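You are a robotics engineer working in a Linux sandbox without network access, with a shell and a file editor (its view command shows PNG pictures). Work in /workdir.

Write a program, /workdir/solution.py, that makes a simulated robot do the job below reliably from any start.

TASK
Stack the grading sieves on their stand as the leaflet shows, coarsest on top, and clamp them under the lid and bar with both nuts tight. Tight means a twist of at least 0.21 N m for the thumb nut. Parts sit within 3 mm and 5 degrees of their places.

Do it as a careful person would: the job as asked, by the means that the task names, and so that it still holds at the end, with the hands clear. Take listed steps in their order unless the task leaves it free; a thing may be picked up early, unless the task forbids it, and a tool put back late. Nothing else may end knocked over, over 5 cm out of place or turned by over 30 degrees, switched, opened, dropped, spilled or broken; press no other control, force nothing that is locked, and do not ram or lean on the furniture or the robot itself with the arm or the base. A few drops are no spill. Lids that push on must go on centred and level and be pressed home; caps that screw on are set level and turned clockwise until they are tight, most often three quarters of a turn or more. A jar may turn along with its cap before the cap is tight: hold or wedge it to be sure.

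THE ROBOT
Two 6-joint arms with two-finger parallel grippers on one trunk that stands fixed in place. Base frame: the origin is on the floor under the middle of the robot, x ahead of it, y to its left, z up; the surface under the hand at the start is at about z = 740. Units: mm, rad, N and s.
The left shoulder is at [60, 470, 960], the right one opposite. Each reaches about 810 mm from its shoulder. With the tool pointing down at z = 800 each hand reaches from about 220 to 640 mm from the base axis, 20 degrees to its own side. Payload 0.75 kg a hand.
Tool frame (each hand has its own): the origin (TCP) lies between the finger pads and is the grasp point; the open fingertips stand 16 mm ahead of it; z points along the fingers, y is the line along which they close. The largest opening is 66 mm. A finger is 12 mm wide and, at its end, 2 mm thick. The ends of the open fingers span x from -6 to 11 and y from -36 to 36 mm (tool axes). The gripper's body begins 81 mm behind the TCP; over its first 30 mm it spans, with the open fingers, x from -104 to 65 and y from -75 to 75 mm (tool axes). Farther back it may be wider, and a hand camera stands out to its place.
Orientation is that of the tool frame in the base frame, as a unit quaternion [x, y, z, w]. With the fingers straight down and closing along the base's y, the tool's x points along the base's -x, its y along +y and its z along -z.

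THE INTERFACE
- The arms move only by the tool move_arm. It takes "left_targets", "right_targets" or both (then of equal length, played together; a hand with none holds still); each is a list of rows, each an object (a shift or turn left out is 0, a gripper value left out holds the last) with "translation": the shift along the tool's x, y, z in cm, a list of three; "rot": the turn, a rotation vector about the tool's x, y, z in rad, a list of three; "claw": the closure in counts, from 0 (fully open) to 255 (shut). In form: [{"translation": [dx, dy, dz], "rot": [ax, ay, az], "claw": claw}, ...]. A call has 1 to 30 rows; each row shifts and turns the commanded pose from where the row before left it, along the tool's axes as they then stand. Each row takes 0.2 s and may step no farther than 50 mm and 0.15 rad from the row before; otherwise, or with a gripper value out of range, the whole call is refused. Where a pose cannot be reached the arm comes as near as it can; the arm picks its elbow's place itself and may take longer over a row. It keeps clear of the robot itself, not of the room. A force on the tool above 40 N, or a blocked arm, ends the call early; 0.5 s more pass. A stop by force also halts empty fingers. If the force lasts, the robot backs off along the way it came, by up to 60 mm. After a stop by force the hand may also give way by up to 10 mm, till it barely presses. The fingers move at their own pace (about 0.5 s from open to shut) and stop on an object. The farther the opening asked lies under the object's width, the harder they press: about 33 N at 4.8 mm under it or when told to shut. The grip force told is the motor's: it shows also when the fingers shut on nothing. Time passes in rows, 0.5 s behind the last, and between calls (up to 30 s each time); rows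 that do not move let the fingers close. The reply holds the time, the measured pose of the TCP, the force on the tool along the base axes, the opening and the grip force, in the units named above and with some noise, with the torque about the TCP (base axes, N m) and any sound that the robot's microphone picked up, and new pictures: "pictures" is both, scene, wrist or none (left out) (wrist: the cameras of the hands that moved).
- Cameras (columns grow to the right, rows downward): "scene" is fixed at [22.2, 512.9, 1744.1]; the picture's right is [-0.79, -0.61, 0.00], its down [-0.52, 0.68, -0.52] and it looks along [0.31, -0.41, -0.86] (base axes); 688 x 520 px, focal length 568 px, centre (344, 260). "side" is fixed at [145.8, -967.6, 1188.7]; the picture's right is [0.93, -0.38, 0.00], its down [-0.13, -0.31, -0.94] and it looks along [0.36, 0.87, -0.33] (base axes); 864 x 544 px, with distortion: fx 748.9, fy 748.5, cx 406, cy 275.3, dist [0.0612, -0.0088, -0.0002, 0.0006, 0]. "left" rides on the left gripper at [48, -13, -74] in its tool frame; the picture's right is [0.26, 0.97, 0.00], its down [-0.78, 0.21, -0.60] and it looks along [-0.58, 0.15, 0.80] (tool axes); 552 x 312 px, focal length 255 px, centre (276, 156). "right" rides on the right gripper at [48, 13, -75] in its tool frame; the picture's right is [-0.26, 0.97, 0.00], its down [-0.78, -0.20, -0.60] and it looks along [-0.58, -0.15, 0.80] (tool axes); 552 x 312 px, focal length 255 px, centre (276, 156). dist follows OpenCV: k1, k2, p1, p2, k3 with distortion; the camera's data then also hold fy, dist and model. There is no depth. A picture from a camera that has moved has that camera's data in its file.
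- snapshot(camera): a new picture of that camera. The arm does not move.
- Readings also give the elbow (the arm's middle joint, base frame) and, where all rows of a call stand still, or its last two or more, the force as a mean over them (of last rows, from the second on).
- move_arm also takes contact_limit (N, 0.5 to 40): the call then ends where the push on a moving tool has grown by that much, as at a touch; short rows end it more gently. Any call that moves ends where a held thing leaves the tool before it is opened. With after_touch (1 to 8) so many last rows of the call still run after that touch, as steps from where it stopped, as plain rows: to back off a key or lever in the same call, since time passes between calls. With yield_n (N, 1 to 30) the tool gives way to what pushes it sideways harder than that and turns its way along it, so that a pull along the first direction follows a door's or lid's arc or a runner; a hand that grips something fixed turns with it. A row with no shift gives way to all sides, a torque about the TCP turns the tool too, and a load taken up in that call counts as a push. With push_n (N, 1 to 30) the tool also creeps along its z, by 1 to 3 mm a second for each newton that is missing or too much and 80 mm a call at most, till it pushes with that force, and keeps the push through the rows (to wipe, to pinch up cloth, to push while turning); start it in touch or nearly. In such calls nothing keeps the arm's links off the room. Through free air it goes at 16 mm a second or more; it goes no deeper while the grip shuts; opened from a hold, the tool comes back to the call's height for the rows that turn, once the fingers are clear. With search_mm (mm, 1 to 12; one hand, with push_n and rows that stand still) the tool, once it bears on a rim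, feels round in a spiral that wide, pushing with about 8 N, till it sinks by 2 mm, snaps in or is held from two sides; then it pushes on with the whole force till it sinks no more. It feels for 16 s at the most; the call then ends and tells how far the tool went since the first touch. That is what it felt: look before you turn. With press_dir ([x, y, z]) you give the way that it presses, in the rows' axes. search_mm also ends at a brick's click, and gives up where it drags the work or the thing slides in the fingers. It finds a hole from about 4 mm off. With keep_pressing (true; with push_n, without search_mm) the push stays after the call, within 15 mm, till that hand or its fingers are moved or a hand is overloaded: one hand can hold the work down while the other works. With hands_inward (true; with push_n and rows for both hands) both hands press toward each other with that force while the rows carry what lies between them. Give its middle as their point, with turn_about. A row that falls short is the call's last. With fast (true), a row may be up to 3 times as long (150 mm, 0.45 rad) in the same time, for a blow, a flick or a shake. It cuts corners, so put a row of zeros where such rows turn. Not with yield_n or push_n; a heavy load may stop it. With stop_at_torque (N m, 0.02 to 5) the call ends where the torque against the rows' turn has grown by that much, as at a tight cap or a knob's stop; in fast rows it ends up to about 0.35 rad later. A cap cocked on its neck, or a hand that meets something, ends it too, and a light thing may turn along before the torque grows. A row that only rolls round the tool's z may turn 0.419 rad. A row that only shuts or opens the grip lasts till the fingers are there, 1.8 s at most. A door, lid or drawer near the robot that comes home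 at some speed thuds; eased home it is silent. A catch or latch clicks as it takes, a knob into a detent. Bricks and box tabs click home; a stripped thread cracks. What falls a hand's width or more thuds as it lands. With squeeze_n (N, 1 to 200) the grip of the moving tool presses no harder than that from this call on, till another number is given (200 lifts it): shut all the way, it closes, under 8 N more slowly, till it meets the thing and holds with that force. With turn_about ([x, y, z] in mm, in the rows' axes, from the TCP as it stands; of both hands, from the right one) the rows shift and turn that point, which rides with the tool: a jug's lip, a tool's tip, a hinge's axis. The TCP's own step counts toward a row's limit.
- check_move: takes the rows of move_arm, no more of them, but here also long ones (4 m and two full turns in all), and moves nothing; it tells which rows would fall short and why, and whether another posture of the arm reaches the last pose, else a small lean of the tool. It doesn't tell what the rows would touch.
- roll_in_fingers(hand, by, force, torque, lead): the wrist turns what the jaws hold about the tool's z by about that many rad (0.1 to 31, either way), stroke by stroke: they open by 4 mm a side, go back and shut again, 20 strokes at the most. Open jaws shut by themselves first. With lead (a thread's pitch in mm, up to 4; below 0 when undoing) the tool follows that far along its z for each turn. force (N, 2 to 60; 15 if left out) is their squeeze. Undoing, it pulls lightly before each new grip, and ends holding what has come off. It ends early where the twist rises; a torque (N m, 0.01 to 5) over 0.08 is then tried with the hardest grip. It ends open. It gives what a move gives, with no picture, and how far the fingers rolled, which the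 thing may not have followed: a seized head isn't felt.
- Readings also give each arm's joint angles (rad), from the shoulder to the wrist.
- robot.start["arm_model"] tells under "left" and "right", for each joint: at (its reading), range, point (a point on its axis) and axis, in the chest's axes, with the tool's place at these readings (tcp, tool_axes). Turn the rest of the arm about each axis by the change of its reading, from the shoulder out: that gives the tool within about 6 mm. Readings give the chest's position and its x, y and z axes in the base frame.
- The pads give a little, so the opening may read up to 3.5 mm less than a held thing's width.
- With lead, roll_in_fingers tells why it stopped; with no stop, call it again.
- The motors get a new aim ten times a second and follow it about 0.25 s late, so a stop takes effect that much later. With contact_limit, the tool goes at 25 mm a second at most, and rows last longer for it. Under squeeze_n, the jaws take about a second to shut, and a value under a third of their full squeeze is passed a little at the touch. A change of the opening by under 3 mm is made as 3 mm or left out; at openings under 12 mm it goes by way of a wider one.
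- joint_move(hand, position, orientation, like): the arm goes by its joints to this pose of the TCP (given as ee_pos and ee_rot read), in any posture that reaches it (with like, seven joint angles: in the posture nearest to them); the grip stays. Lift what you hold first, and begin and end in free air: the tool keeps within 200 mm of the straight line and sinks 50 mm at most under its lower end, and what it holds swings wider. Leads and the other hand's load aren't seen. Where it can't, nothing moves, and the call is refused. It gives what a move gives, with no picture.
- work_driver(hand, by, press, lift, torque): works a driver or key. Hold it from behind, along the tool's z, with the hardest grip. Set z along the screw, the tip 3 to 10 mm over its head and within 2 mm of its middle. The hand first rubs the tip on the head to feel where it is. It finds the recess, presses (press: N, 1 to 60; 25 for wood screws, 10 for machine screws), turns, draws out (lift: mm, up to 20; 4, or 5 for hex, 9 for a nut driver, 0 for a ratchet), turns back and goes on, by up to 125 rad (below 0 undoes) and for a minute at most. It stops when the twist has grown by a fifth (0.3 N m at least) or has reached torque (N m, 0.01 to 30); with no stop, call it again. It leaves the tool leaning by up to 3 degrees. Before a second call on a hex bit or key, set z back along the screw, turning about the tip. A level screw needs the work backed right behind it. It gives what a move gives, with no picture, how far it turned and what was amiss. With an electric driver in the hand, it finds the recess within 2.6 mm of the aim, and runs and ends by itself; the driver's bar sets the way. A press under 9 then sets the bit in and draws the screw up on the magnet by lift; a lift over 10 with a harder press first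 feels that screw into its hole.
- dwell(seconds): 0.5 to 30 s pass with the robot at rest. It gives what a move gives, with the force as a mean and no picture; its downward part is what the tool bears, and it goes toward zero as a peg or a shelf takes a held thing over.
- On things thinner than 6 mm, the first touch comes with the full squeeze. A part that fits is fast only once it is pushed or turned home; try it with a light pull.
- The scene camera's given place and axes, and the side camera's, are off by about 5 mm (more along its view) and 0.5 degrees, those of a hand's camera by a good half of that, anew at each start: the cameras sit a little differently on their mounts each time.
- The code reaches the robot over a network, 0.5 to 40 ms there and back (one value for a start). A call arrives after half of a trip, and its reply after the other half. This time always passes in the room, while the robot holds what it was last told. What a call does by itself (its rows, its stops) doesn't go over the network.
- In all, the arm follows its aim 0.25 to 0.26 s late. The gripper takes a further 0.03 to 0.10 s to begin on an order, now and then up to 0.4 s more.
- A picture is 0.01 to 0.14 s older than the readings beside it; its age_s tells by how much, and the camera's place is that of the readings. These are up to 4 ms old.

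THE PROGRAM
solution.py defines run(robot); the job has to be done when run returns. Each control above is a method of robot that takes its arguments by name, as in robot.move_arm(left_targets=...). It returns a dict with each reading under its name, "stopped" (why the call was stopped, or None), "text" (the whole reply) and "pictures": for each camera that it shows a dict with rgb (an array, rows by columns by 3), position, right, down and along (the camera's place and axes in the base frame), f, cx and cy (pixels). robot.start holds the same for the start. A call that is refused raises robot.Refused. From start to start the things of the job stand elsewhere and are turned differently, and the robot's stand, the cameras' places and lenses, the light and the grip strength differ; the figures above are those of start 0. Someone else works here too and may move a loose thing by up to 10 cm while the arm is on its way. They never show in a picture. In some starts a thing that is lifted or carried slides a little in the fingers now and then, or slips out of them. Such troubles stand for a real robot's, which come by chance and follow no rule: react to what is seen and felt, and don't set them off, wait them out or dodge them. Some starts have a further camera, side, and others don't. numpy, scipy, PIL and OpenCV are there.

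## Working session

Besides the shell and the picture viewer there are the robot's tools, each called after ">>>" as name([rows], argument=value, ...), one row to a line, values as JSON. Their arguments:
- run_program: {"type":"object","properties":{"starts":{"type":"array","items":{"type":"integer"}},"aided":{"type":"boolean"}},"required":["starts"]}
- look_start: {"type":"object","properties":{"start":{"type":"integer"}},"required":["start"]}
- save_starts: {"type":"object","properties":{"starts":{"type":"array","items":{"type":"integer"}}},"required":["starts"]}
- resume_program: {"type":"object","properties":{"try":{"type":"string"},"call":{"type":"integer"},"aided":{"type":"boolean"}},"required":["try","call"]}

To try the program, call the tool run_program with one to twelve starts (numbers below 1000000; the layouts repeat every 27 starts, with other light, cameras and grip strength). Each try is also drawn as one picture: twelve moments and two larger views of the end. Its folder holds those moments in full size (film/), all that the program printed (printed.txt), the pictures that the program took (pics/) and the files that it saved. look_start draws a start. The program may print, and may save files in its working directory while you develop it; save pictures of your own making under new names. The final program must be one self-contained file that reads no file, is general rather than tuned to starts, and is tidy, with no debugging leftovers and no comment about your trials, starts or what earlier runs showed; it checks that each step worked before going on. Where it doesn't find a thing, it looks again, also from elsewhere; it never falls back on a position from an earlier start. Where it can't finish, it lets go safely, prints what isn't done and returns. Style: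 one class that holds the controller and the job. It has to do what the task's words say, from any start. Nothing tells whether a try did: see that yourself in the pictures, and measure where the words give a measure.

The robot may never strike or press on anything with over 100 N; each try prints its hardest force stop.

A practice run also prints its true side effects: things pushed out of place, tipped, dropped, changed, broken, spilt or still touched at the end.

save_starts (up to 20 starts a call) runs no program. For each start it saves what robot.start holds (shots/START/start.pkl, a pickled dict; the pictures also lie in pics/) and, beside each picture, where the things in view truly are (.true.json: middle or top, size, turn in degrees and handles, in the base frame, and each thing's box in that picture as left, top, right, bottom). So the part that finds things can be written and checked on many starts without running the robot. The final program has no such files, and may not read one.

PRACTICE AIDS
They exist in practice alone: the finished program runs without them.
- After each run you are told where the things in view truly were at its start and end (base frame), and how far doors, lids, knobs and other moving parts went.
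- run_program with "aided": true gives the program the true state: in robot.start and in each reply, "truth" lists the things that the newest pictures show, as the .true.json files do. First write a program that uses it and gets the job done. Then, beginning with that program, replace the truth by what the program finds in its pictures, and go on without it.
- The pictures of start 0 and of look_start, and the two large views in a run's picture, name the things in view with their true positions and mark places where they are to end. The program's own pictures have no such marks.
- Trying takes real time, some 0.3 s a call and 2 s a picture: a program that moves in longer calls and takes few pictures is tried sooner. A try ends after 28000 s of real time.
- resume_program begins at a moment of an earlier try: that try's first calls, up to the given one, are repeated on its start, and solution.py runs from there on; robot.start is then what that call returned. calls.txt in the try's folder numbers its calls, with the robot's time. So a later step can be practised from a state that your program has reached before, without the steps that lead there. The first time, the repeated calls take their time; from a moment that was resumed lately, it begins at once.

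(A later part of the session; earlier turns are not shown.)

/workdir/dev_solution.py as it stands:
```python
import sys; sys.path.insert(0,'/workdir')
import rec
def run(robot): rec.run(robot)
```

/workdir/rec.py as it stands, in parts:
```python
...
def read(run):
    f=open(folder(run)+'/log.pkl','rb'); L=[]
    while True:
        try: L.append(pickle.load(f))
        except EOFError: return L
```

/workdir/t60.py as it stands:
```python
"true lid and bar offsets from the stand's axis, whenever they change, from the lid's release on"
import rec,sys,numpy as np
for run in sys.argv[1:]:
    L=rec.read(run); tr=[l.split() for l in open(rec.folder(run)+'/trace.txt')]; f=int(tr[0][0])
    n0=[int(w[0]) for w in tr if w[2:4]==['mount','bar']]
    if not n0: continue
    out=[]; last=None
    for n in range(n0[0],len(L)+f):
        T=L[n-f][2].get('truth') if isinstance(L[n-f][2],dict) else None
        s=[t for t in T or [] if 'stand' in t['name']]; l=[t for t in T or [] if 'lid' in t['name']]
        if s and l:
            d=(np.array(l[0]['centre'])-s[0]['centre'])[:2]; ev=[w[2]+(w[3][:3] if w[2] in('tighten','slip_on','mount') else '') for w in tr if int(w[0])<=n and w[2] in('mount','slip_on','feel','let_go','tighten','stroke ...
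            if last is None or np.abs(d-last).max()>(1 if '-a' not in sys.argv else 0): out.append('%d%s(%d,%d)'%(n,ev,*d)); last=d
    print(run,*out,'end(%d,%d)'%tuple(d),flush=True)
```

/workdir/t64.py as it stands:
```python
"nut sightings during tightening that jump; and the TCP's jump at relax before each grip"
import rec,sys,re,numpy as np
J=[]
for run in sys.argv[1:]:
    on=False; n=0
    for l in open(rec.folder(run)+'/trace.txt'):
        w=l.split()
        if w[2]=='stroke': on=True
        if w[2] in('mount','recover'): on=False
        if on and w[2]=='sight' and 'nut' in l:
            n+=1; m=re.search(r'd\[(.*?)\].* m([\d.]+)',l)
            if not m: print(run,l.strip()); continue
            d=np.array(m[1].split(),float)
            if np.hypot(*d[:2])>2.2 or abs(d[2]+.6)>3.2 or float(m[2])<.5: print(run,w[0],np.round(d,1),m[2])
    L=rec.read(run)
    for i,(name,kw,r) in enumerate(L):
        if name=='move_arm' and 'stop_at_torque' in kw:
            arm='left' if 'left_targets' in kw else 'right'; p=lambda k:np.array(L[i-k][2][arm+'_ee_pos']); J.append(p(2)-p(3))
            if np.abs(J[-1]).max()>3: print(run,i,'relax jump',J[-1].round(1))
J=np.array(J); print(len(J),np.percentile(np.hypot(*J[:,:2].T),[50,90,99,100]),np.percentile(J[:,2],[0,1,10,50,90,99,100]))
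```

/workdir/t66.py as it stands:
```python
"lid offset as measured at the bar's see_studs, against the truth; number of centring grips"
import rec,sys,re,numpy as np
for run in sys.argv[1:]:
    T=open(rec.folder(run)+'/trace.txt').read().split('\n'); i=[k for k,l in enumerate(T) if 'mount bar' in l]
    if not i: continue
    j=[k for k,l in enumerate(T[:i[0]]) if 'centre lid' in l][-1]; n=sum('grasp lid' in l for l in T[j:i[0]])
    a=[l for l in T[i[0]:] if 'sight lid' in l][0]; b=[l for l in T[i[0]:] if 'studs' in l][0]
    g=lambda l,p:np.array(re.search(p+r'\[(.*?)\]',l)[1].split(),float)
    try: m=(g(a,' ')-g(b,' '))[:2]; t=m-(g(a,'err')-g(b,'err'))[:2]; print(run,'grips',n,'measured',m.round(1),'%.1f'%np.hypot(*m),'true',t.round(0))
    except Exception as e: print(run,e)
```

>>> run_program(starts=[155,156,157,160,162,167,169,171,173,174,176,180], aided=true)

```text
start 155: the program ran to its end; ended at 1185 s after 696 calls; force stops 0; side effects: none; picture: runs/032_start155/film.png
truly, at the start (base frame, mm): sieve stand middle [519.0, -6.0, 854.0], turned -80.0 degrees; catch pan middle [412.0, -230.0, 762.0], turned -88.0 degrees; grading sieve middle [301.0, 409.0, 762.0], turned 62.0 degrees; grading sieve middle [352.0, -30.0, 754.0], turned 34.0 degrees; grading sieve middle [555.0, 435.0, 762.0], turned -81.0 degrees; grading sieve middle [547.0, -226.0, 762.0], turned -88.0 degrees; grading sieve middle [403.0, 272.0, 762.0], turned -90.0 degrees; grading sieve middle [538.0, 272.0, 762.0], turned -90.0 degrees; sieve lid middle [504.0, -412.0, 760.0], turned -90.0 degrees; clamp bar middle [314.0, -302.0, 760.0], turned -88.0 degrees; thumb nut middle [396.0, 98.0, 748.0], turned -85.0 degrees; thumb nut middle [454.0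, 407.0, 756.0], turned 100.0 degrees; parts board middle [438.0, 340.0, 744.0], turned -90.0 degrees; parts board middle [449.0, -297.0, 747.0], turned -88.0 degrees
truly, at the end (base frame, mm): sieve stand middle [393.0, -13.0, 854.0], turned -76.0 degrees; catch pan middle [394.0, -13.0, 774.0], turned -5.0 degrees; grading sieve middle [394.0, -12.0, 796.0], turned -23.0 degrees; grading sieve middle [393.0, -12.0, 818.0], turned 179.0 degrees; grading sieve middle [393.0, -12.0, 840.0], turned -167.0 degrees; grading sieve middle [393.0, -12.0, 862.0], turned 15.0 degrees; grading sieve middle [393.0, -12.0, 884.0], turned -165.0 degrees; grading sieve middle [393.0, -12.0, 906.0], turned 150.0 degrees; sieve lid middle [394.0, -13.0, 927.0], turned 15.0 degrees; clamp bar middle [392.0, -14.0, 946.0], turned -76.0 degrees; thumb nut middle [411.0, -83.0, 959.0], turned -120.0 degrees; thumb nut middle [376.0, 57.0, 959.0], turned 31.0 degrees; parts board middle [438.0, 340.0, 744.0], turned -90.0 degrees; parts board middle [449.0, -297.0, 747.0], turned -88.0 degrees
Setback: the blue was not at its place
The sieves are stacked and clamped.
real 3230 s cpu 97 s

start 156: the program ran to its end; ended at 1142 s after 682 calls; force stops 0; side effects: none; picture: runs/032_start156/film.png
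truly, at the start (base frame, mm): sieve stand middle [538.0, 1.0, 854.0], turned -85.0 degrees; catch pan middle [359.0, -64.0, 754.0], turned 8.0 degrees; grading sieve middle [409.0, 411.0, 762.0], turned -89.0 degrees; grading sieve middle [432.0, -396.0, 762.0], turned 75.0 degrees; grading sieve middle [574.0, 424.0, 762.0], turned 131.0 degrees; grading sieve middle [554.0, -231.0, 762.0], turned -86.0 degrees; grading sieve middle [413.0, 275.0, 762.0], turned -89.0 degrees; grading sieve middle [548.0, 279.0, 762.0], turned -89.0 degrees; sieve lid middle [563.0, -366.0, 760.0], turned -86.0 degrees; clamp bar middle [324.0, -314.0, 760.0], turned -86.0 degrees; thumb nut middle [294.0, 342.0, 756.0], turned 44.0 degrees; thumb nut middle [363.0, 48.0, 748.0], turned 126.0 degrees; parts board middle [458.0, -305.0, 747.0], turned -86.0 degrees
truly, at the end (base frame, mm): sieve stand middle [393.0, -1.0, 854.0], turned -85.0 degrees; catch pan middle [394.0, 0.0, 774.0], turned -48.0 degrees; grading sieve middle [394.0, 0.0, 796.0], turned 149.0 degrees; grading sieve middle [395.0, 0.0, 818.0], turned 177.0 degrees; grading sieve middle [395.0, 0.0, 840.0], turned 36.0 degrees; grading sieve middle [395.0, 0.0, 862.0], turned -14.0 degrees; grading sieve middle [395.0, 0.0, 884.0], turned 172.0 degrees; grading sieve middle [395.0, 0.0, 906.0], turned 140.0 degrees; sieve lid middle [395.0, 0.0, 927.0], turned 5.0 degrees; clamp bar middle [393.0, -1.0, 946.0], turned -85.0 degrees; thumb nut middle [387.0, 71.0, 959.0], turned 14.0 degrees; thumb nut middle [399.0, -72.0, 959.0], turned 23.0 degrees; parts board middle [446.0, 344.0, 744.0], turned -89.0 degrees; parts board middle [458.0, -305.0, 747.0], turned -86.0 degrees
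The sieves are stacked and clamped.
real 3106 s cpu 95 s

start 157: the program ran to its end; ended at 1151 s after 686 calls; force stops 0; side effects: none; picture: runs/032_start157/film.png
truly, at the start (base frame, mm): sieve stand middle [537.0, 14.0, 854.0], turned -106.0 degrees; catch pan middle [355.0, -64.0, 754.0], turned 179.0 degrees; grading sieve middle [393.0, 494.0, 762.0], turned 82.0 degrees; grading sieve middle [441.0, -413.0, 762.0], turned 45.0 degrees; grading sieve middle [582.0, 456.0, 762.0], turned -134.0 degrees; grading sieve middle [536.0, -241.0, 762.0], turned 159.0 degrees; grading sieve middle [405.0, 270.0, 762.0], turned -90.0 degrees; grading sieve middle [548.0, 277.0, 762.0], turned -81.0 degrees; sieve lid middle [582.0, -467.0, 759.0], turned 80.0 degrees; clamp bar middle [313.0, -308.0, 760.0], turned -89.0 degrees; thumb nut middle [314.0, 252.0, 756.0], turned -91.0 degrees; thumb nut middle [390.0, 26.0, 748.0], turned 59.0 degrees; parts board middle [448.0, -305.0, 747.0], turned -89.0 degrees; parts board middle [440.0, 338.0, 744.0], turned -90.0 degrees; leaflet middle [748.0, -3.0, 873.0], turned -92.0 degrees
truly, at the end (base frame, mm): sieve stand middle [376.0, 32.0, 854.0], turned -122.0 degrees; catch pan middle [377.0, 32.0, 774.0], turned -148.0 degrees; grading sieve middle [377.0, 32.0, 796.0], turned -47.0 degrees; grading sieve middle [378.0, 32.0, 818.0], turned 103.0 degrees; grading sieve middle [378.0, 31.0, 840.0], turned 98.0 degrees; grading sieve middle [378.0, 32.0, 862.0], turned -139.0 degrees; grading sieve middle [378.0, 32.0, 884.0], turned 143.0 degrees; grading sieve middle [377.0, 32.0, 906.0], turned 126.0 degrees; sieve lid middle [377.0, 32.0, 927.0], turned 145.0 degrees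; clamp bar middle [375.0, 31.0, 946.0], turned -122.0 degrees; thumb nut middle [415.0, 93.0, 959.0], turned 159.0 degrees; thumb nut middle [338.0, -29.0, 959.0], turned 58.0 degrees; parts board middle [440.0, 338.0, 744.0], turned -90.0 degrees; parts board middle [448.0, -305.0, 747.0], turned -89.0 degrees
Setback: the red was not at its place
The sieves are stacked and clamped.
real 3204 s cpu 97 s

start 160: the program ran to its end; ended at 1198 s after 720 calls; force stops 0; side effects: none; picture: runs/032_start160/film.png
truly, at the start (base frame, mm): sieve stand middle [540.0, 53.0, 854.0], turned -154.0 degrees; catch pan middle [459.0, -174.0, 762.0], turned -103.0 degrees; grading sieve middle [453.0, 517.0, 762.0], turned -110.0 degrees; grading sieve middle [472.0, -371.0, 762.0], turned 80.0 degrees; grading sieve middle [696.0, 456.0, 761.0], turned -93.0 degrees; grading sieve middle [607.0, -196.0, 762.0], turned -89.0 degrees; grading sieve middle [480.0, 267.0, 762.0], turned 128.0 degrees; grading sieve middle [616.0, 300.0, 762.0], turned -90.0 degrees; sieve lid middle [624.0, -412.0, 760.0], turned 82.0 degrees; clamp bar middle [373.0, -268.0, 760.0], turned -89.0 degrees; thumb nut middle [314.0, 362.0, 748.0], turned -147.0 degrees; thumb nut middle [379.0, 89.0, 748.0], turned 43.0 degrees; parts board middle [508.0, -266.0, 747.0], turned -89.0 degrees
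truly, at the end (base frame, mm): sieve stand middle [389.0, 16.0, 854.0], turned 96.0 degrees; catch pan middle [389.0, 17.0, 774.0], turned -2.0 degrees; grading sieve middle [390.0, 17.0, 796.0], turned 152.0 degrees; grading sieve middle [390.0, 17.0, 818.0], turned -179.0 degrees; grading sieve middle [390.0, 17.0, 840.0], turned -101.0 degrees; grading sieve middle [390.0, 16.0, 862.0], turned -105.0 degrees; grading sieve middle [390.0, 16.0, 884.0], turned 42.0 degrees; grading sieve middle [390.0, 16.0, 906.0], turned -86.0 degrees; sieve lid middle [389.0, 16.0, 927.0], turned 179.0 degrees; clamp bar middle [388.0, 15.0, 946.0], turned -83.0 degrees; thumb nut middle [381.0, 88.0, 959.0], turned 125.0 degrees; thumb nut middle [396.0, -55.0, 959.0], turned 26.0 degrees; parts board middle [516.0, 368.0, 744.0], turned -90.0 degrees; parts board middle [508.0, -266.0, 747.0], turned -89.0 degrees
Setback: the orange was not at its place
The sieves are stacked and clamped.
real 3169 s cpu 89 s

start 162: the program ran to its end; ended at 1297 s after 779 calls; force stops 0; side effects: none; picture: runs/032_start162/film.png
truly, at the start (base frame, mm): sieve stand middle [564.0, 32.0, 854.0], turned -87.0 degrees; catch pan middle [457.0, -235.0, 762.0], turned -88.0 degrees; grading sieve middle [368.0, 417.0, 762.0], turned -130.0 degrees; grading sieve middle [461.0, -371.0, 762.0], turned -88.0 degrees; grading sieve middle [648.0, 412.0, 762.0], turned 162.0 degrees; grading sieve middle [403.0, -69.0, 754.0], turned -35.0 degrees; grading sieve middle [468.0, 258.0, 762.0], turned -89.0 degrees; grading sieve middle [603.0, 260.0, 762.0], turned -89.0 degrees; sieve lid middle [646.0, -412.0, 760.0], turned 40.0 degrees; clamp bar middle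 [359.0, -306.0, 760.0], turned -88.0 degrees; thumb nut middle [443.0, 108.0, 748.0], turned -97.0 degrees; thumb nut middle [428.0, 38.0, 748.0], turned -37.0 degrees; parts board middle [494.0, -302.0, 747.0], turned -88.0 degrees
truly, at the end (base frame, mm): sieve stand middle [405.0, 5.0, 854.0], turned -96.0 degrees; catch pan middle [405.0, 5.0, 774.0], turned 9.0 degrees; grading sieve middle [404.0, 6.0, 796.0], turned 120.0 degrees; grading sieve middle [404.0, 6.0, 818.0], turned 14.0 degrees; grading sieve middle [405.0, 6.0, 840.0], turned 165.0 degrees; grading sieve middle [405.0, 6.0, 862.0], turned 42.0 degrees; grading sieve middle [406.0, 6.0, 884.0], turned 162.0 degrees; grading sieve middle [406.0, 6.0, 906.0], turned -102.0 degrees; sieve lid middle [406.0, 6.0, 927.0], turned 127.0 degrees; clamp bar middle [404.0, 4.0, 946.0], turned -96.0 degrees; thumb nut middle [413.0, 77.0, 959.0], turned -60.0 degrees; thumb nut middle [398.0, -66.0, 959.0], turned 8.0 degrees; parts board middle [494.0, -302.0, 747.0], turned -88.0 degrees; parts board middle [502.0, 326.0, 744.0], turned -89.0 degrees
The sieves are stacked and clamped.
real 3391 s cpu 104 s

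start 167: the program ran to its end; ended at 1338 s after 776 calls; force stops 0; side effects: none; picture: runs/032_start167/film.png
truly, at the start (base frame, mm): sieve stand middle [551.0, 49.0, 854.0], turned 1.0 degrees; catch pan middle [461.0, -161.0, 762.0], turned -47.0 degrees; grading sieve middle [500.0, 442.0, 762.0], turned -164.0 degrees; grading sieve middle [479.0, -358.0, 762.0], turned -86.0 degrees; grading sieve middle [694.0, 419.0, 761.0], turned -41.0 degrees; grading sieve middle [604.0, -213.0, 762.0], turned -86.0 degrees; grading sieve middle [569.0, 229.0, 762.0], turned 140.0 degrees; grading sieve middle [362.0, 72.0, 754.0], turned -38.0 degrees; sieve lid middle [650.0, -394.0, 760.0], turned 49.0 degrees; clamp bar middle [375.0, -297.0, 760.0], turned -86.0 degrees; thumb nut middle [327.0, 203.0, 748.0], turned -146.0 degrees; thumb nut middle [341.0, 423.0, 749.0], turned -170.0 degrees; parts board middle [509.0, -288.0, 747.0], turned -86.0 degrees
truly, at the end (base frame, mm): sieve stand middle [388.0, -10.0, 854.0], turned -84.0 degrees; catch pan middle [389.0, -10.0, 774.0], turned 65.0 degrees; grading sieve middle [388.0, -10.0, 796.0], turned 105.0 degrees; grading sieve middle [388.0, -10.0, 818.0], turned 21.0 degrees; grading sieve middle [388.0, -10.0, 840.0], turned -46.0 degrees; grading sieve middle [388.0, -10.0, 862.0], turned -103.0 degrees; grading sieve middle [388.0, -10.0, 884.0], turned -179.0 degrees; grading sieve middle [388.0, -11.0, 906.0], turned 7.0 degrees; sieve lid middle [388.0, -10.0, 927.0], turned 142.0 degrees; clamp bar middle [389.0, -10.0, 946.0], turned -84.0 degrees; thumb nut middle [396.0, -82.0, 959.0], turned 89.0 degrees; thumb nut middle [381.0, 61.0, 959.0], turned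 163.0 degrees; parts board middle [516.0, 318.0, 744.0], turned -90.0 degrees; parts board middle [509.0, -288.0, 747.0], turned -86.0 degrees
Setback: the red was not at its place
The sieves are stacked and clamped.
real 3280 s cpu 124 s

start 169: the program ran to its end; ended at 1455 s after 866 calls; force stops 0; side effects: none; picture: runs/032_start169/film.png
truly, at the start (base frame, mm): sieve stand middle [647.0, 113.0, 854.0], turned -98.0 degrees; catch pan middle [446.0, -11.0, 760.0], turned -109.0 degrees; grading sieve middle [451.0, 580.0, 761.0], turned -156.0 degrees; grading sieve middle [541.0, -294.0, 762.0], turned -128.0 degrees; grading sieve middle [595.0, 528.0, 762.0], turned -15.0 degrees; grading sieve middle [663.0, -121.0, 762.0], turned -92.0 degrees; grading sieve middle [429.0, 251.0, 760.0], turned 95.0 degrees; grading sieve middle [638.0, 357.0, 762.0], turned -53.0 degrees; sieve lid middle [736.0, -293.0, 759.0], turned 27.0 degrees; clamp bar middle [426.0, -181.0, 760.0], turned -92.0 degrees; thumb nut middle [392.0, 159.0, 748.0], turned -4.0 degrees; thumb nut middle [525.0, 116.0, 748.0], turned 109.0 degrees; parts board middle [561.0, -186.0, 747.0], turned -92.0 degrees
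truly, at the end (base frame, mm): sieve stand middle [463.0, 138.0, 854.0], turned -135.0 degrees; catch pan middle [463.0, 138.0, 774.0], turned -103.0 degrees; grading sieve middle [464.0, 138.0, 796.0], turned 59.0 degrees; grading sieve middle [464.0, 138.0, 818.0], turned -101.0 degrees; grading sieve middle [464.0, 138.0, 840.0], turned -156.0 degrees; grading sieve middle [464.0, 138.0, 862.0], turned -148.0 degrees; grading sieve middle [464.0, 138.0, 884.0], turned -75.0 degrees; grading sieve middle [464.0, 139.0, 906.0], turned -68.0 degrees; sieve lid middle [464.0, 139.0, 927.0], turned 86.0 degrees; clamp bar middle [462.0, 138.0, 946.0], turned -134.0 degrees; thumb nut middle [412.0, 87.0, 959.0], turned -39.0 degrees; thumb nut middle [513.0, 190.0, 959.0], turned 77.0 degrees; parts board middle [549.0, 427.0, 744.0], turned -86.0 degrees
Setback: the lid slipped out of the fingers
The sieves are stacked and clamped.
real 3573 s cpu 142 s

start 171: the program ran to its end; ended at 1067 s after 642 calls; force stops 0; side effects: none; picture: runs/032_start171/film.png
truly, at the start (base frame, mm): sieve stand middle [518.0, 236.0, 854.0], turned 67.0 degrees; catch pan middle [424.0, 8.0, 762.0], turned -93.0 degrees; grading sieve middle [322.0, 594.0, 762.0], turned 77.0 degrees; grading sieve middle [428.0, -162.0, 762.0], turned 28.0 degrees; grading sieve middle [594.0, 719.0, 761.0], turned 62.0 degrees; grading sieve middle [559.0, 1.0, 762.0], turned -93.0 degrees; grading sieve middle [328.0, 258.0, 754.0], turned -135.0 degrees; grading sieve middle [563.0, 492.0, 762.0], turned -90.0 degrees; sieve lid middle [633.0, -172.0, 758.0], turned 179.0 degrees; clamp bar middle [321.0, -55.0, 760.0], turned -93.0 degrees; thumb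 nut middle [460.0, 459.0, 756.0], turned -119.0 degrees; thumb nut middle [331.0, 484.0, 756.0], turned -90.0 degrees; parts board middle [455.0, -62.0, 747.0], turned -93.0 degrees; parts board middle [463.0, 559.0, 744.0], turned -90.0 degrees
truly, at the end (base frame, mm): sieve stand middle [518.0, 236.0, 854.0], turned 67.0 degrees; catch pan middle [518.0, 236.0, 774.0], turned -61.0 degrees; grading sieve middle [518.0, 236.0, 796.0], turned -43.0 degrees; grading sieve middle [519.0, 236.0, 818.0], turned -173.0 degrees; grading sieve middle [519.0, 236.0, 840.0], turned 12.0 degrees; grading sieve middle [519.0, 235.0, 862.0], turned -59.0 degrees; grading sieve middle [519.0, 235.0, 884.0], turned 53.0 degrees; grading sieve middle [519.0, 235.0, 906.0], turned 145.0 degrees; sieve lid middle [518.0, 235.0, 927.0], turned -90.0 degrees; clamp bar middle [518.0, 237.0, 946.0], turned -113.0 degrees; thumb nut middle [546.0, 302.0, 959.0], turned 141.0 degrees; thumb nut middle [490.0, 170.0, 959.0], turned 143.0 degrees; parts board middle [463.0, 559.0, 744.0], turned -90.0 degrees
Setback: the lid slipped out of the fingers
The sieves are stacked and clamped.
real 2788 s cpu 80 s

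start 173: the program ran to its end; ended at 1239 s after 743 calls; force stops 0; side effects: none; picture: runs/032_start173/film.png
truly, at the start (base frame, mm): sieve stand middle [557.0, 110.0, 854.0], turned -79.0 degrees; catch pan middle [464.0, -131.0, 762.0], turned -86.0 degrees; grading sieve middle [472.0, 498.0, 762.0], turned -87.0 degrees; grading sieve middle [491.0, -340.0, 762.0], turned -175.0 degrees; grading sieve middle [649.0, 532.0, 762.0], turned 84.0 degrees; grading sieve middle [395.0, 112.0, 754.0], turned 72.0 degrees; grading sieve middle [479.0, 362.0, 762.0], turned -87.0 degrees; grading sieve middle [614.0, 369.0, 762.0], turned -87.0 degrees; sieve lid middle [637.0, -290.0, 760.0], turned 159.0 degrees; clamp bar middle [369.0, -205.0, 760.0], turned -86.0 degrees; thumb nut middle [379.0, 530.0, 756.0], turned -45.0 degrees; thumb nut middle [384.0, 467.0, 756.0], turned -13.0 degrees; parts board middle [510.0, 431.0, 744.0], turned -87.0 degrees; parts board middle [504.0, -197.0, 747.0], turned -86.0 degrees
truly, at the end (base frame, mm): sieve stand middle [419.0, 168.0, 854.0], turned -26.0 degrees; catch pan middle [420.0, 168.0, 774.0], turned 68.0 degrees; grading sieve middle [420.0, 168.0, 796.0], turned -152.0 degrees; grading sieve middle [419.0, 169.0, 818.0], turned 174.0 degrees; grading sieve middle [420.0, 169.0, 840.0], turned 157.0 degrees; grading sieve middle [420.0, 169.0, 862.0], turned 11.0 degrees; grading sieve middle [420.0, 170.0, 884.0], turned -124.0 degrees; grading sieve middle [420.0, 170.0, 906.0], turned -25.0 degrees; sieve lid middle [421.0, 169.0, 927.0], turned -180.0 degrees; clamp bar middle [419.0, 169.0, 946.0], turned -26.0 degrees; thumb nut middle [355.0, 200.0, 959.0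], turned -70.0 degrees; thumb nut middle [484.0, 136.0, 959.0], turned -81.0 degrees; parts board middle [510.0, 431.0, 744.0], turned -87.0 degrees; parts board middle [504.0, -197.0, 747.0], turned -86.0 degrees
The sieves are stacked and clamped.
real 3277 s cpu 119 s

start 174: the program ran to its end; ended at 1508 s after 895 calls; force stops 0; side effects: none; picture: runs/032_start174/film.png
truly, at the start (base frame, mm): sieve stand middle [523.0, 103.0, 854.0], turned -17.0 degrees; catch pan middle [326.0, 25.0, 754.0], turned 46.0 degrees; grading sieve middle [420.0, 496.0, 762.0], turned 84.0 degrees; grading sieve middle [422.0, -297.0, 762.0], turned -91.0 degrees; grading sieve middle [599.0, 506.0, 762.0], turned -41.0 degrees; grading sieve middle [495.0, -105.0, 762.0], turned 115.0 degrees; grading sieve middle [399.0, 314.0, 762.0], turned 103.0 degrees; grading sieve middle [566.0, 300.0, 762.0], turned -90.0 degrees; sieve lid middle [645.0, -324.0, 758.0], turned -125.0 degrees; clamp bar middle [324.0, -228.0, 760.0], turned -91.0 degrees; thumb nut middle [291.0, 432.0, 751.0], turned 179.0 degrees; thumb nut middle [347.0, 136.0, 748.0], turned 53.0 degrees; parts board middle [459.0, -230.0, 747.0], turned -91.0 degrees; parts board middle [466.0, 368.0, 744.0], turned -90.0 degrees; leaflet middle [750.0, 77.0, 873.0], turned -91.0 degrees
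truly, at the end (base frame, mm): sieve stand middle [370.0, 62.0, 854.0], turned 32.0 degrees; catch pan middle [370.0, 61.0, 774.0], turned 65.0 degrees; grading sieve middle [370.0, 61.0, 796.0], turned -70.0 degrees; grading sieve middle [370.0, 61.0, 818.0], turned -179.0 degrees; grading sieve middle [370.0, 62.0, 840.0], turned 164.0 degrees; grading sieve middle [371.0, 62.0, 862.0], turned -158.0 degrees; grading sieve middle [371.0, 63.0, 884.0], turned -36.0 degrees; grading sieve middle [371.0, 62.0, 906.0], turned 125.0 degrees; sieve lid middle [371.0, 62.0, 927.0], turned 87.0 degrees; clamp bar middle [372.0, 61.0, 946.0], turned 32.0 degrees; thumb nut middle [431.0, 100.0, 959.0], turned 105.0 degrees; thumb nut middle [309.0, 23.0, 959.0], turned -18.0 degrees; parts board middle [466.0, 368.0, 744.0], turned -90.0 degrees; parts board middle [459.0, -229.0, 747.0], turned -91.0 degrees
Setback: the second nut lies otherwise than it seemed
The sieves are stacked and clamped.
real 3899 s cpu 131 s

start 176: the program ran to its end; ended at 1332 s after 837 calls; force stops 0; side effects: none; picture: runs/032_start176/film.png
truly, at the start (base frame, mm): sieve stand middle [583.0, 140.0, 854.0], turned -99.0 degrees; catch pan middle [460.0, -71.0, 762.0], turned -89.0 degrees; grading sieve middle [397.0, 578.0, 762.0], turned -126.0 degrees; grading sieve middle [524.0, -269.0, 762.0], turned 78.0 degrees; grading sieve middle [672.0, 594.0, 762.0], turned -141.0 degrees; grading sieve middle [595.0, -69.0, 762.0], turned -89.0 degrees; grading sieve middle [471.0, 356.0, 762.0], turned 144.0 degrees; grading sieve middle [616.0, 393.0, 762.0], turned -89.0 degrees; sieve lid middle [676.0, -220.0, 759.0], turned 56.0 degrees;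 clamp bar middle [361.0, -140.0, 760.0], turned -89.0 degrees; thumb nut middle [448.0, 159.0, 748.0], turned 109.0 degrees; thumb nut middle [352.0, 194.0, 748.0], turned 133.0 degrees; parts board middle [496.0, -138.0, 747.0], turned -89.0 degrees
truly, at the end (base frame, mm): sieve stand middle [427.0, 185.0, 854.0], turned -168.0 degrees; catch pan middle [427.0, 184.0, 774.0], turned 152.0 degrees; grading sieve middle [427.0, 185.0, 796.0], turned 156.0 degrees; grading sieve middle [428.0, 185.0, 818.0], turned -47.0 degrees; grading sieve middle [428.0, 186.0, 840.0], turned -68.0 degrees; grading sieve middle [428.0, 186.0, 862.0], turned 19.0 degrees; grading sieve middle [428.0, 186.0, 884.0], turned 14.0 degrees; grading sieve middle [429.0, 186.0, 906.0], turned -100.0 degrees; sieve lid middle [429.0, 185.0, 927.0], turned 72.0 degrees; clamp bar middle [426.0, 185.0, 946.0], turned 12.0 degrees; thumb nut middle [497.0, 200.0, 959.0], turned 106.0 degrees; thumb nut middle [357.0, 169.0, 959.0], turned 158.0 degrees; parts board middle [515.0, 460.0, 744.0], turned -89.0 degrees; parts board middle [496.0, -138.0, 747.0], turned -89.0 degrees
Setback: the pan was not at its place
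The sieves are stacked and clamped.
real 3387 s cpu 118 s

start 180: the program ran to its end; ended at 1285 s after 752 calls; force stops 0; side effects: none; picture: runs/032_start180/film.png
truly, at the start (base frame, mm): sieve stand middle [544.0, 173.0, 854.0], turned 3.0 degrees; catch pan middle [370.0, 66.0, 754.0], turned -101.0 degrees; grading sieve middle [469.0, 564.0, 762.0], turned -88.0 degrees; grading sieve middle [453.0, -295.0, 762.0], turned 26.0 degrees; grading sieve middle [618.0, 666.0, 761.0], turned -148.0 degrees; grading sieve middle [603.0, -60.0, 762.0], turned 71.0 degrees; grading sieve middle [380.0, 425.0, 762.0], turned 59.0 degrees; grading sieve middle [608.0, 432.0, 762.0], turned -88.0 degrees; sieve lid middle [602.0, -272.0, 760.0], turned -63.0 degrees; clamp bar middle [362.0, -153.0, 760.0], turned -91.0 degrees; thumb nut middle [366.0, 262.0, 748.0], turned 88.0 degrees; thumb nut middle [389.0, 202.0, 748.0], turned -10.0 degrees; parts board middle [497.0, -154.0, 747.0], turned -91.0 degrees; parts board middle [506.0, 497.0, 744.0], turned -88.0 degrees
truly, at the end (base frame, mm): sieve stand middle [415.0, 187.0, 854.0], turned -5.0 degrees; catch pan middle [415.0, 187.0, 774.0], turned -110.0 degrees; grading sieve middle [415.0, 187.0, 796.0], turned -153.0 degrees; grading sieve middle [415.0, 187.0, 818.0], turned -107.0 degrees; grading sieve middle [414.0, 186.0, 840.0], turned -89.0 degrees; grading sieve middle [414.0, 186.0, 862.0], turned -23.0 degrees; grading sieve middle [415.0, 187.0, 884.0], turned -74.0 degrees; grading sieve middle [415.0, 187.0, 906.0], turned -117.0 degrees; sieve lid middle [415.0, 187.0, 927.0], turned -83.0 degrees; clamp bar middle [415.0, 188.0, 946.0], turned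 -5.0 degrees; thumb nut middle [486.0, 181.0, 959.0], turned -159.0 degrees; thumb nut middle [343.0, 193.0, 959.0], turned 16.0 degrees; parts board middle [506.0, 497.0, 744.0], turned -88.0 degrees; parts board middle [497.0, -154.0, 747.0], turned -91.0 degrees
The sieves are stacked and clamped.
real 3201 s cpu 126 s
```

```bash
cd /workdir; export OMP_NUM_THREADS=1; cp -r src src_032; cat > /tmp/lint.py <<'EOF'
import ast,collections,re
src=open('/workdir/job.py').read(); t=ast.parse(src)
loads=collections.Counter(); stores=set(); al=collections.Counter(); as_=set(); defs=[]
for n in ast.walk(t):
    if isinstance(n,ast.Name):
        if isinstance(n.ctx,ast.Load): loads[n.id]+=1
        else: stores.add(n.id)
    if isinstance(n,ast.Attribute):
        if isinstance(n.ctx,ast.Load): al[n.attr]+=1
        else: as_.add(n.attr)
    if isinstance(n,ast.Call) and getattr(n.func,'id','')=='SimpleNamespace': as_|={k.arg for k in n.keywords}
    if isinstance(n,ast.FunctionDef):
        defs.append(n.name); used={x.id for x in ast.walk(n) if isinstance(x,ast.Name) and isinstance(x.ctx,ast.Load)}
        for a in n.args.args:
            if a.arg not in used: print('unused arg',n.name,a.arg)
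        for x in ast.walk(n):
            if isinstance(x,ast.Name) and isinstance(x.ctx,ast.Store) and x.id not in used and x.id!='_': print('unused local',n.name,x.id)
print('names',[s for s in stores if not loads[s]]); print('attrs',[a for a in as_ if not al[a]]); print('defs',[d for d in defs if not loads[d] and not al[d]])
print('classes',[n.name for n in ast.walk(t) if isinstance(n,ast.ClassDef)],'lines',src.count('\n'),'longest',max(map(len,src.split('\n'))))
print([l for l in src.split('\n') if re.search(r'truth|open\(|trial|debug|TODO|pickle|print\(',l)])
EOF
python /tmp/lint.py; grep -n "\.doubt\|\.miss" job.py; awk 'length>130' job.py | wc -l; python t66.py $(ls runs | grep -E '^032_'); python t60.py $(ls runs | grep -E '^032_'); grep -c "check_lid" runs/032_*/trace.txt | head -1; python t64.py $(ls runs | grep -E '^032_')
```

```text
unused arg aim_view self
unused local plan_view share
unused local plan_view share
unused arg pinch_pose self
unused arg misfit self
names ['_']
attrs []
defs ['__init__']
classes ['SieveStacker'] lines 1986 longest 138
['def footprint(part):', '            others = [footprint(other) for other in self.things() if other is not part]', '        known = prism_gap(cells, [footprint(part) for part in self.things()]).min(-1) < 25', '            self.room.taken |= prism_gap(cells, footprint(bar))[..., 0] < 10', '        return self.stand.place is not None and prism_gap(place, footprint(self.stand))[0] < 0', '        prisms = [footprint(part) for part in self.things() if not any(part is other for other in but)]', "            print('Setback:', trouble)", "        print('Not done: ' + '; '.join(undone) if undone else 'The sieves are stacked and clamped.')"]
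828:                miss, rows = edges.miss[found, pick], edges.rows[found]
845:        doubt = view.axes.T @ fit.doubt[:3, :3] @ view.axes * 2 + np.outer(ray, ray) * 0.008 ** 2
862:                sure = np.array([100.0, 100.0, mark.doubt]) ** -2
863:                sure[2] /= 1 + ((mark.height - mark.point[2]) / mark.doubt / softness) ** 2
877:                sighting.miss = np.linalg.norm(miss)
883:        self.doubt = np.sqrt(np.diag(np.linalg.inv(normal))[:24])
948:        fit = min(fits, key=lambda fit: np.trace(fit.doubt[:3, :3]) + (0 if fit.view.arm else 100))
964:            part.mark.doubt = 1.0 if low == high and self.room else 4.0
6
032_start155 grips 1 measured [0.1 0.3] 0.3 true [1. 1.]
032_start156 grips 1 measured [0.6 0.5] 0.8 true [1. 0.]
032_start157 grips 2 measured [ 0.5 -0.1] 0.5 true [0. 1.]
032_start160 grips 1 measured [-1.3  0.2] 1.3 true [-2.  0.]
032_start162 grips 2 measured [-0.2  0.9] 0.9 true [0. 1.]
032_start167 grips 1 measured [-0.3  0.4] 0.5 true [ 0. -1.]
032_start169 grips 0 measured [0.7 0.8] 1.1 true [1. 0.]
032_start171 grips 0 measured [-0.6 -1.2] 1.3 true [-0. -1.]
032_start173 grips 1 measured [0.8 0. ] 0.8 true [ 0. -0.]
032_start174 grips 1 measured [0.3 0.3] 0.4 true [-1.  1.]
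032_start176 grips 1 measured [1.4 0.4] 1.5 true [ 1. -0.]
032_start180 grips 1 measured [0.4 0.5] 0.6 true [0. 1.]
032_start155 465mountbar(1,1) end(1,0)
032_start156 449mountbar(1,0) end(2,1)
032_start157 454mountbar(0,1) end(1,0)
032_start160 474mountbar(-2,0) 672stroke(0,0) end(0,0)
032_start162 535mountbar(0,1) end(1,1)
032_start167 549mountbar(0,-1) end(0,0)
032_start169 622mountbar(1,0) end(1,1)
032_start171 411mountbar(0,-1) end(0,-1)
032_start173 513mountbar(0,0) 700stroke(2,0) end(2,1)
032_start174 630mountbar(-1,1) 843stroke(1,0) end(1,0)
032_start176 572mountbar(1,0) end(2,0)
032_start180 532mountbar(0,1) end(0,0)
runs/032_start155/trace.txt:1
032_start169 729 [-0.7  2.7 -0.5] 0.76
032_start169 729 [-0.7  2.7 -0.5] 0.76
032_start169 736 [-1.1  2.6 -1.6] 0.68
032_start169 736 [-1.2  2.5 -1.7] 0.68
032_start169 853 1436.6    sight second nut NONE
032_start174 881 1488.0    sight first nut NONE
032_start176 676 [ 0.8  3.8 -1. ] 0.74
032_start176 676 [ 0.8  3.8 -1. ] 0.74
032_start176 713 [ 0.3  3.  -1.7] 0.73
032_start176 713 [ 0.1  2.9 -1.9] 0.69
032_start176 655 relax jump [ 0.1  0.2 -6.8]
032_start176 674 relax jump [-0.3  0.3 -4.5]
032_start176 688 relax jump [-0.1 -0.1 -3.8]
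032_start176 701 relax jump [ 0.7 -0.5 -3.6]
194 [0.3 1.1 1.5 1.5] [-6.8 -3.8 -1.1  0.   0.3  1.4  1.9]
```

```bash
cd /workdir; ls; grep -n "miss\b\|doubt" src/d_vision.py | head -40; cat build.py
```

```text
__pycache__
build.py
cal9.pkl
cal9b.pkl
dev.py
dev_solution.py
e1.py
e2.py
e3.py
ed.py
exp_body.py
exp_stroke.py
exp_survey.py
f1.txt
f2.txt
fake.py
film.py
fit0.py
fk
job.py
off.py
p1.py
p2.py
p3.py
p4.py
p5.py
p6.py
p7.py
pics
rec.py
rel.py
runs
shots
solution.py
src
src_022
src_025
src_026
src_027
src_028
src_030
src_031
src_032
start0
sv.py
t1.py
t10.py
t11.py
t12.py
t13.py
t14.py
t15.py
t16.py
t17.py
t18.py
t2.py
t21.py
t22.py
t23.py
t24.py
t25.py
t26.py
t27.py
t28.py
t29.py
t3.py
t30.py
t31.py
t32.py
t33.py
t34.py
t35.py
t36.py
t37.py
t38.py
t39.py
t4.py
t40.py
t41.py
t42.py
t43.py
t44.py
t45.py
t46.py
t47.py
t48.py
t49.py
t5.py
t50.py
t51.py
t52.py
t53.py
t54.py
t55.py
t56.py
t57.py
t58.py
t59.py
t6.py
t60.py
t61.py
t62.py
t63.py
t64.py
t65.py
t66.py
t7.py
t8.py
t9.py
tools.py
tr.sh
v
vt.py
145:        return SimpleNamespace(score=np.vstack(scores), miss=np.vstack(misses), rows=np.vstack(rows), steps=steps[4:-4], total=total)
176:                miss, rows = edges.miss[found, pick], edges.rows[found]
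179:                    weight = 1 / (1 + ((miss - rows @ step) / scale) ** 2) ** 2 / scale ** 2
181:                    step = np.linalg.solve(information, rows.T @ (weight * miss) - prior @ moved)
183:        good = (abs(miss - rows @ step) < 1.0).sum()
184:        return SimpleNamespace(place=middle - axes @ offset, axes=axes, middle=middle, doubt=np.linalg.inv(information),
193:        doubt = view.axes.T @ fit.doubt[:3, :3] @ view.axes * 2 + np.outer(ray, ray) * 0.008 ** 2
194:        doubt += np.eye(3) * (0.5 ** 2 + ray @ ray * 0.002 ** 2)
196:                                              whiten=np.linalg.cholesky(np.linalg.inv(doubt)).T, mark=part.mark))
210:                sure = np.array([100.0, 100.0, mark.doubt]) ** -2
211:                sure[2] /= 1 + ((mark.height - mark.point[2]) / mark.doubt / softness) ** 2
218:                miss = whiten @ (point - view.eye - view.axes @ sighting.ray)
221:                weight = 1 / (1 + miss @ miss / softness ** 2)
224:                right[index] += weight * rows.T @ miss
225:                sighting.miss = np.linalg.norm(miss)
231:        self.doubt = np.sqrt(np.diag(np.linalg.inv(normal))[:24])
296:        fit = min(fits, key=lambda fit: np.trace(fit.doubt[:3, :3]) + (0 if fit.view.arm else 100))
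298:            part.mark = SimpleNamespace(point=fit.middle, height=fit.middle[2], doubt=50.0)
312:            part.mark.doubt = 1.0 if low == high and self.room else 4.0
338:                part.mark = SimpleNamespace(point=point, height=BOARD - 1 + MIDDLE['sieve'], doubt=3.0)
import glob
open('/workdir/job.py','w').write(''.join(open(f).read() for f in sorted(glob.glob('/workdir/src/*.py'))))
```

```bash
cd /workdir; sed -n 198,240p src/d_vision.py; grep -n "self.doubt\|sighting.miss\|\.miss\b" src/*.py rec.py dev_solution.py
```

```text
    def calibrate(self):
        """Find the joints' zero errors and the cameras' seats that make all the sightings agree."""
        marks = list({id(s.mark): s.mark for s in self.sightings}.values())
        column = {id(mark): 24 + 3 * k for k, mark in enumerate(marks)}
        spread = np.tile(np.r_[np.array([1.5, 1.5, 2, 3, 3, 3]) * DEG, [2.0] * 3, [0.3 * DEG] * 3], 2)
        for softness in (30, 10, 4, 2.5, 2.5):
            size = 24 + 3 * len(marks)
            normal, right = np.zeros((size, size)), np.zeros(size)
            normal[:24, :24] = np.diag(spread ** -2)
            right[:24] = -np.concatenate([arm.error for arm in self.arms]) * spread ** -2
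            for mark in marks:
                k = column[id(mark)]
                sure = np.array([100.0, 100.0, mark.doubt]) ** -2
                sure[2] /= 1 + ((mark.height - mark.point[2]) / mark.doubt / softness) ** 2
                normal[k:k + 3, k:k + 3] += np.diag(sure)
                right[k + 2] += sure[2] * (mark.height - mark.point[2])
            for sighting in self.sightings:
                view, arm, point = sighting.view, sighting.view.arm, sighting.mark.point
                self.aim_view(view)
                whiten = sighting.whiten @ view.axes.T
                miss = whiten @ (point - view.eye - view.axes @ sighting.ray)
                rows = whiten @ np.hstack([jacobian(arm, view.joints + arm.error[:6], point)[:3], view.tool,
                                           np.cross(view.tool.T, point - view.eye).T, -np.eye(3)])
                weight = 1 / (1 + miss @ miss / softness ** 2)
                index = np.r_[12 * self.arms.index(arm) + np.arange(12), column[id(sighting.mark)] + np.arange(3)]
                normal[np.ix_(index, index)] += weight * rows.T @ rows
                right[index] += weight * rows.T @ miss
                sighting.miss = np.linalg.norm(miss)
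            step = np.linalg.solve(normal, right)
            for k, arm in enumerate(self.arms):
                arm.error = arm.error + step[12 * k:12 * k + 12]
            for mark in marks:
                mark.point = mark.point + step[column[id(mark)]:][:3]
        self.doubt = np.sqrt(np.diag(np.linalg.inv(normal))[:24])

    # ----- knowing where things are -----

    def sight(self, view, part, guess, spread=(5, 5, 4, 0.08, 0.08, 0.06), least=0.3):
        """A fit that is good enough to trust, with at least this share of the outline seen, or None."""
        spins = turn(2, np.array([0, 15, 30] if part.kind == 'nut' else [0]) * DEG)
        fits = [self.fit(view, part, SimpleNamespace(place=guess.place, axes=guess.axes @ spin), spread) for spin in spins]
        fit = max(filter(None, fits), key=lambda fit: fit.share, default=None)
        if fit is None or fit.match < 0.4 or fit.share < least:
src/d_vision.py:176:                miss, rows = edges.miss[found, pick], edges.rows[found]
src/d_vision.py:225:                sighting.miss = np.linalg.norm(miss)
src/d_vision.py:231:        self.doubt = np.sqrt(np.diag(np.linalg.inv(normal))[:24])
```

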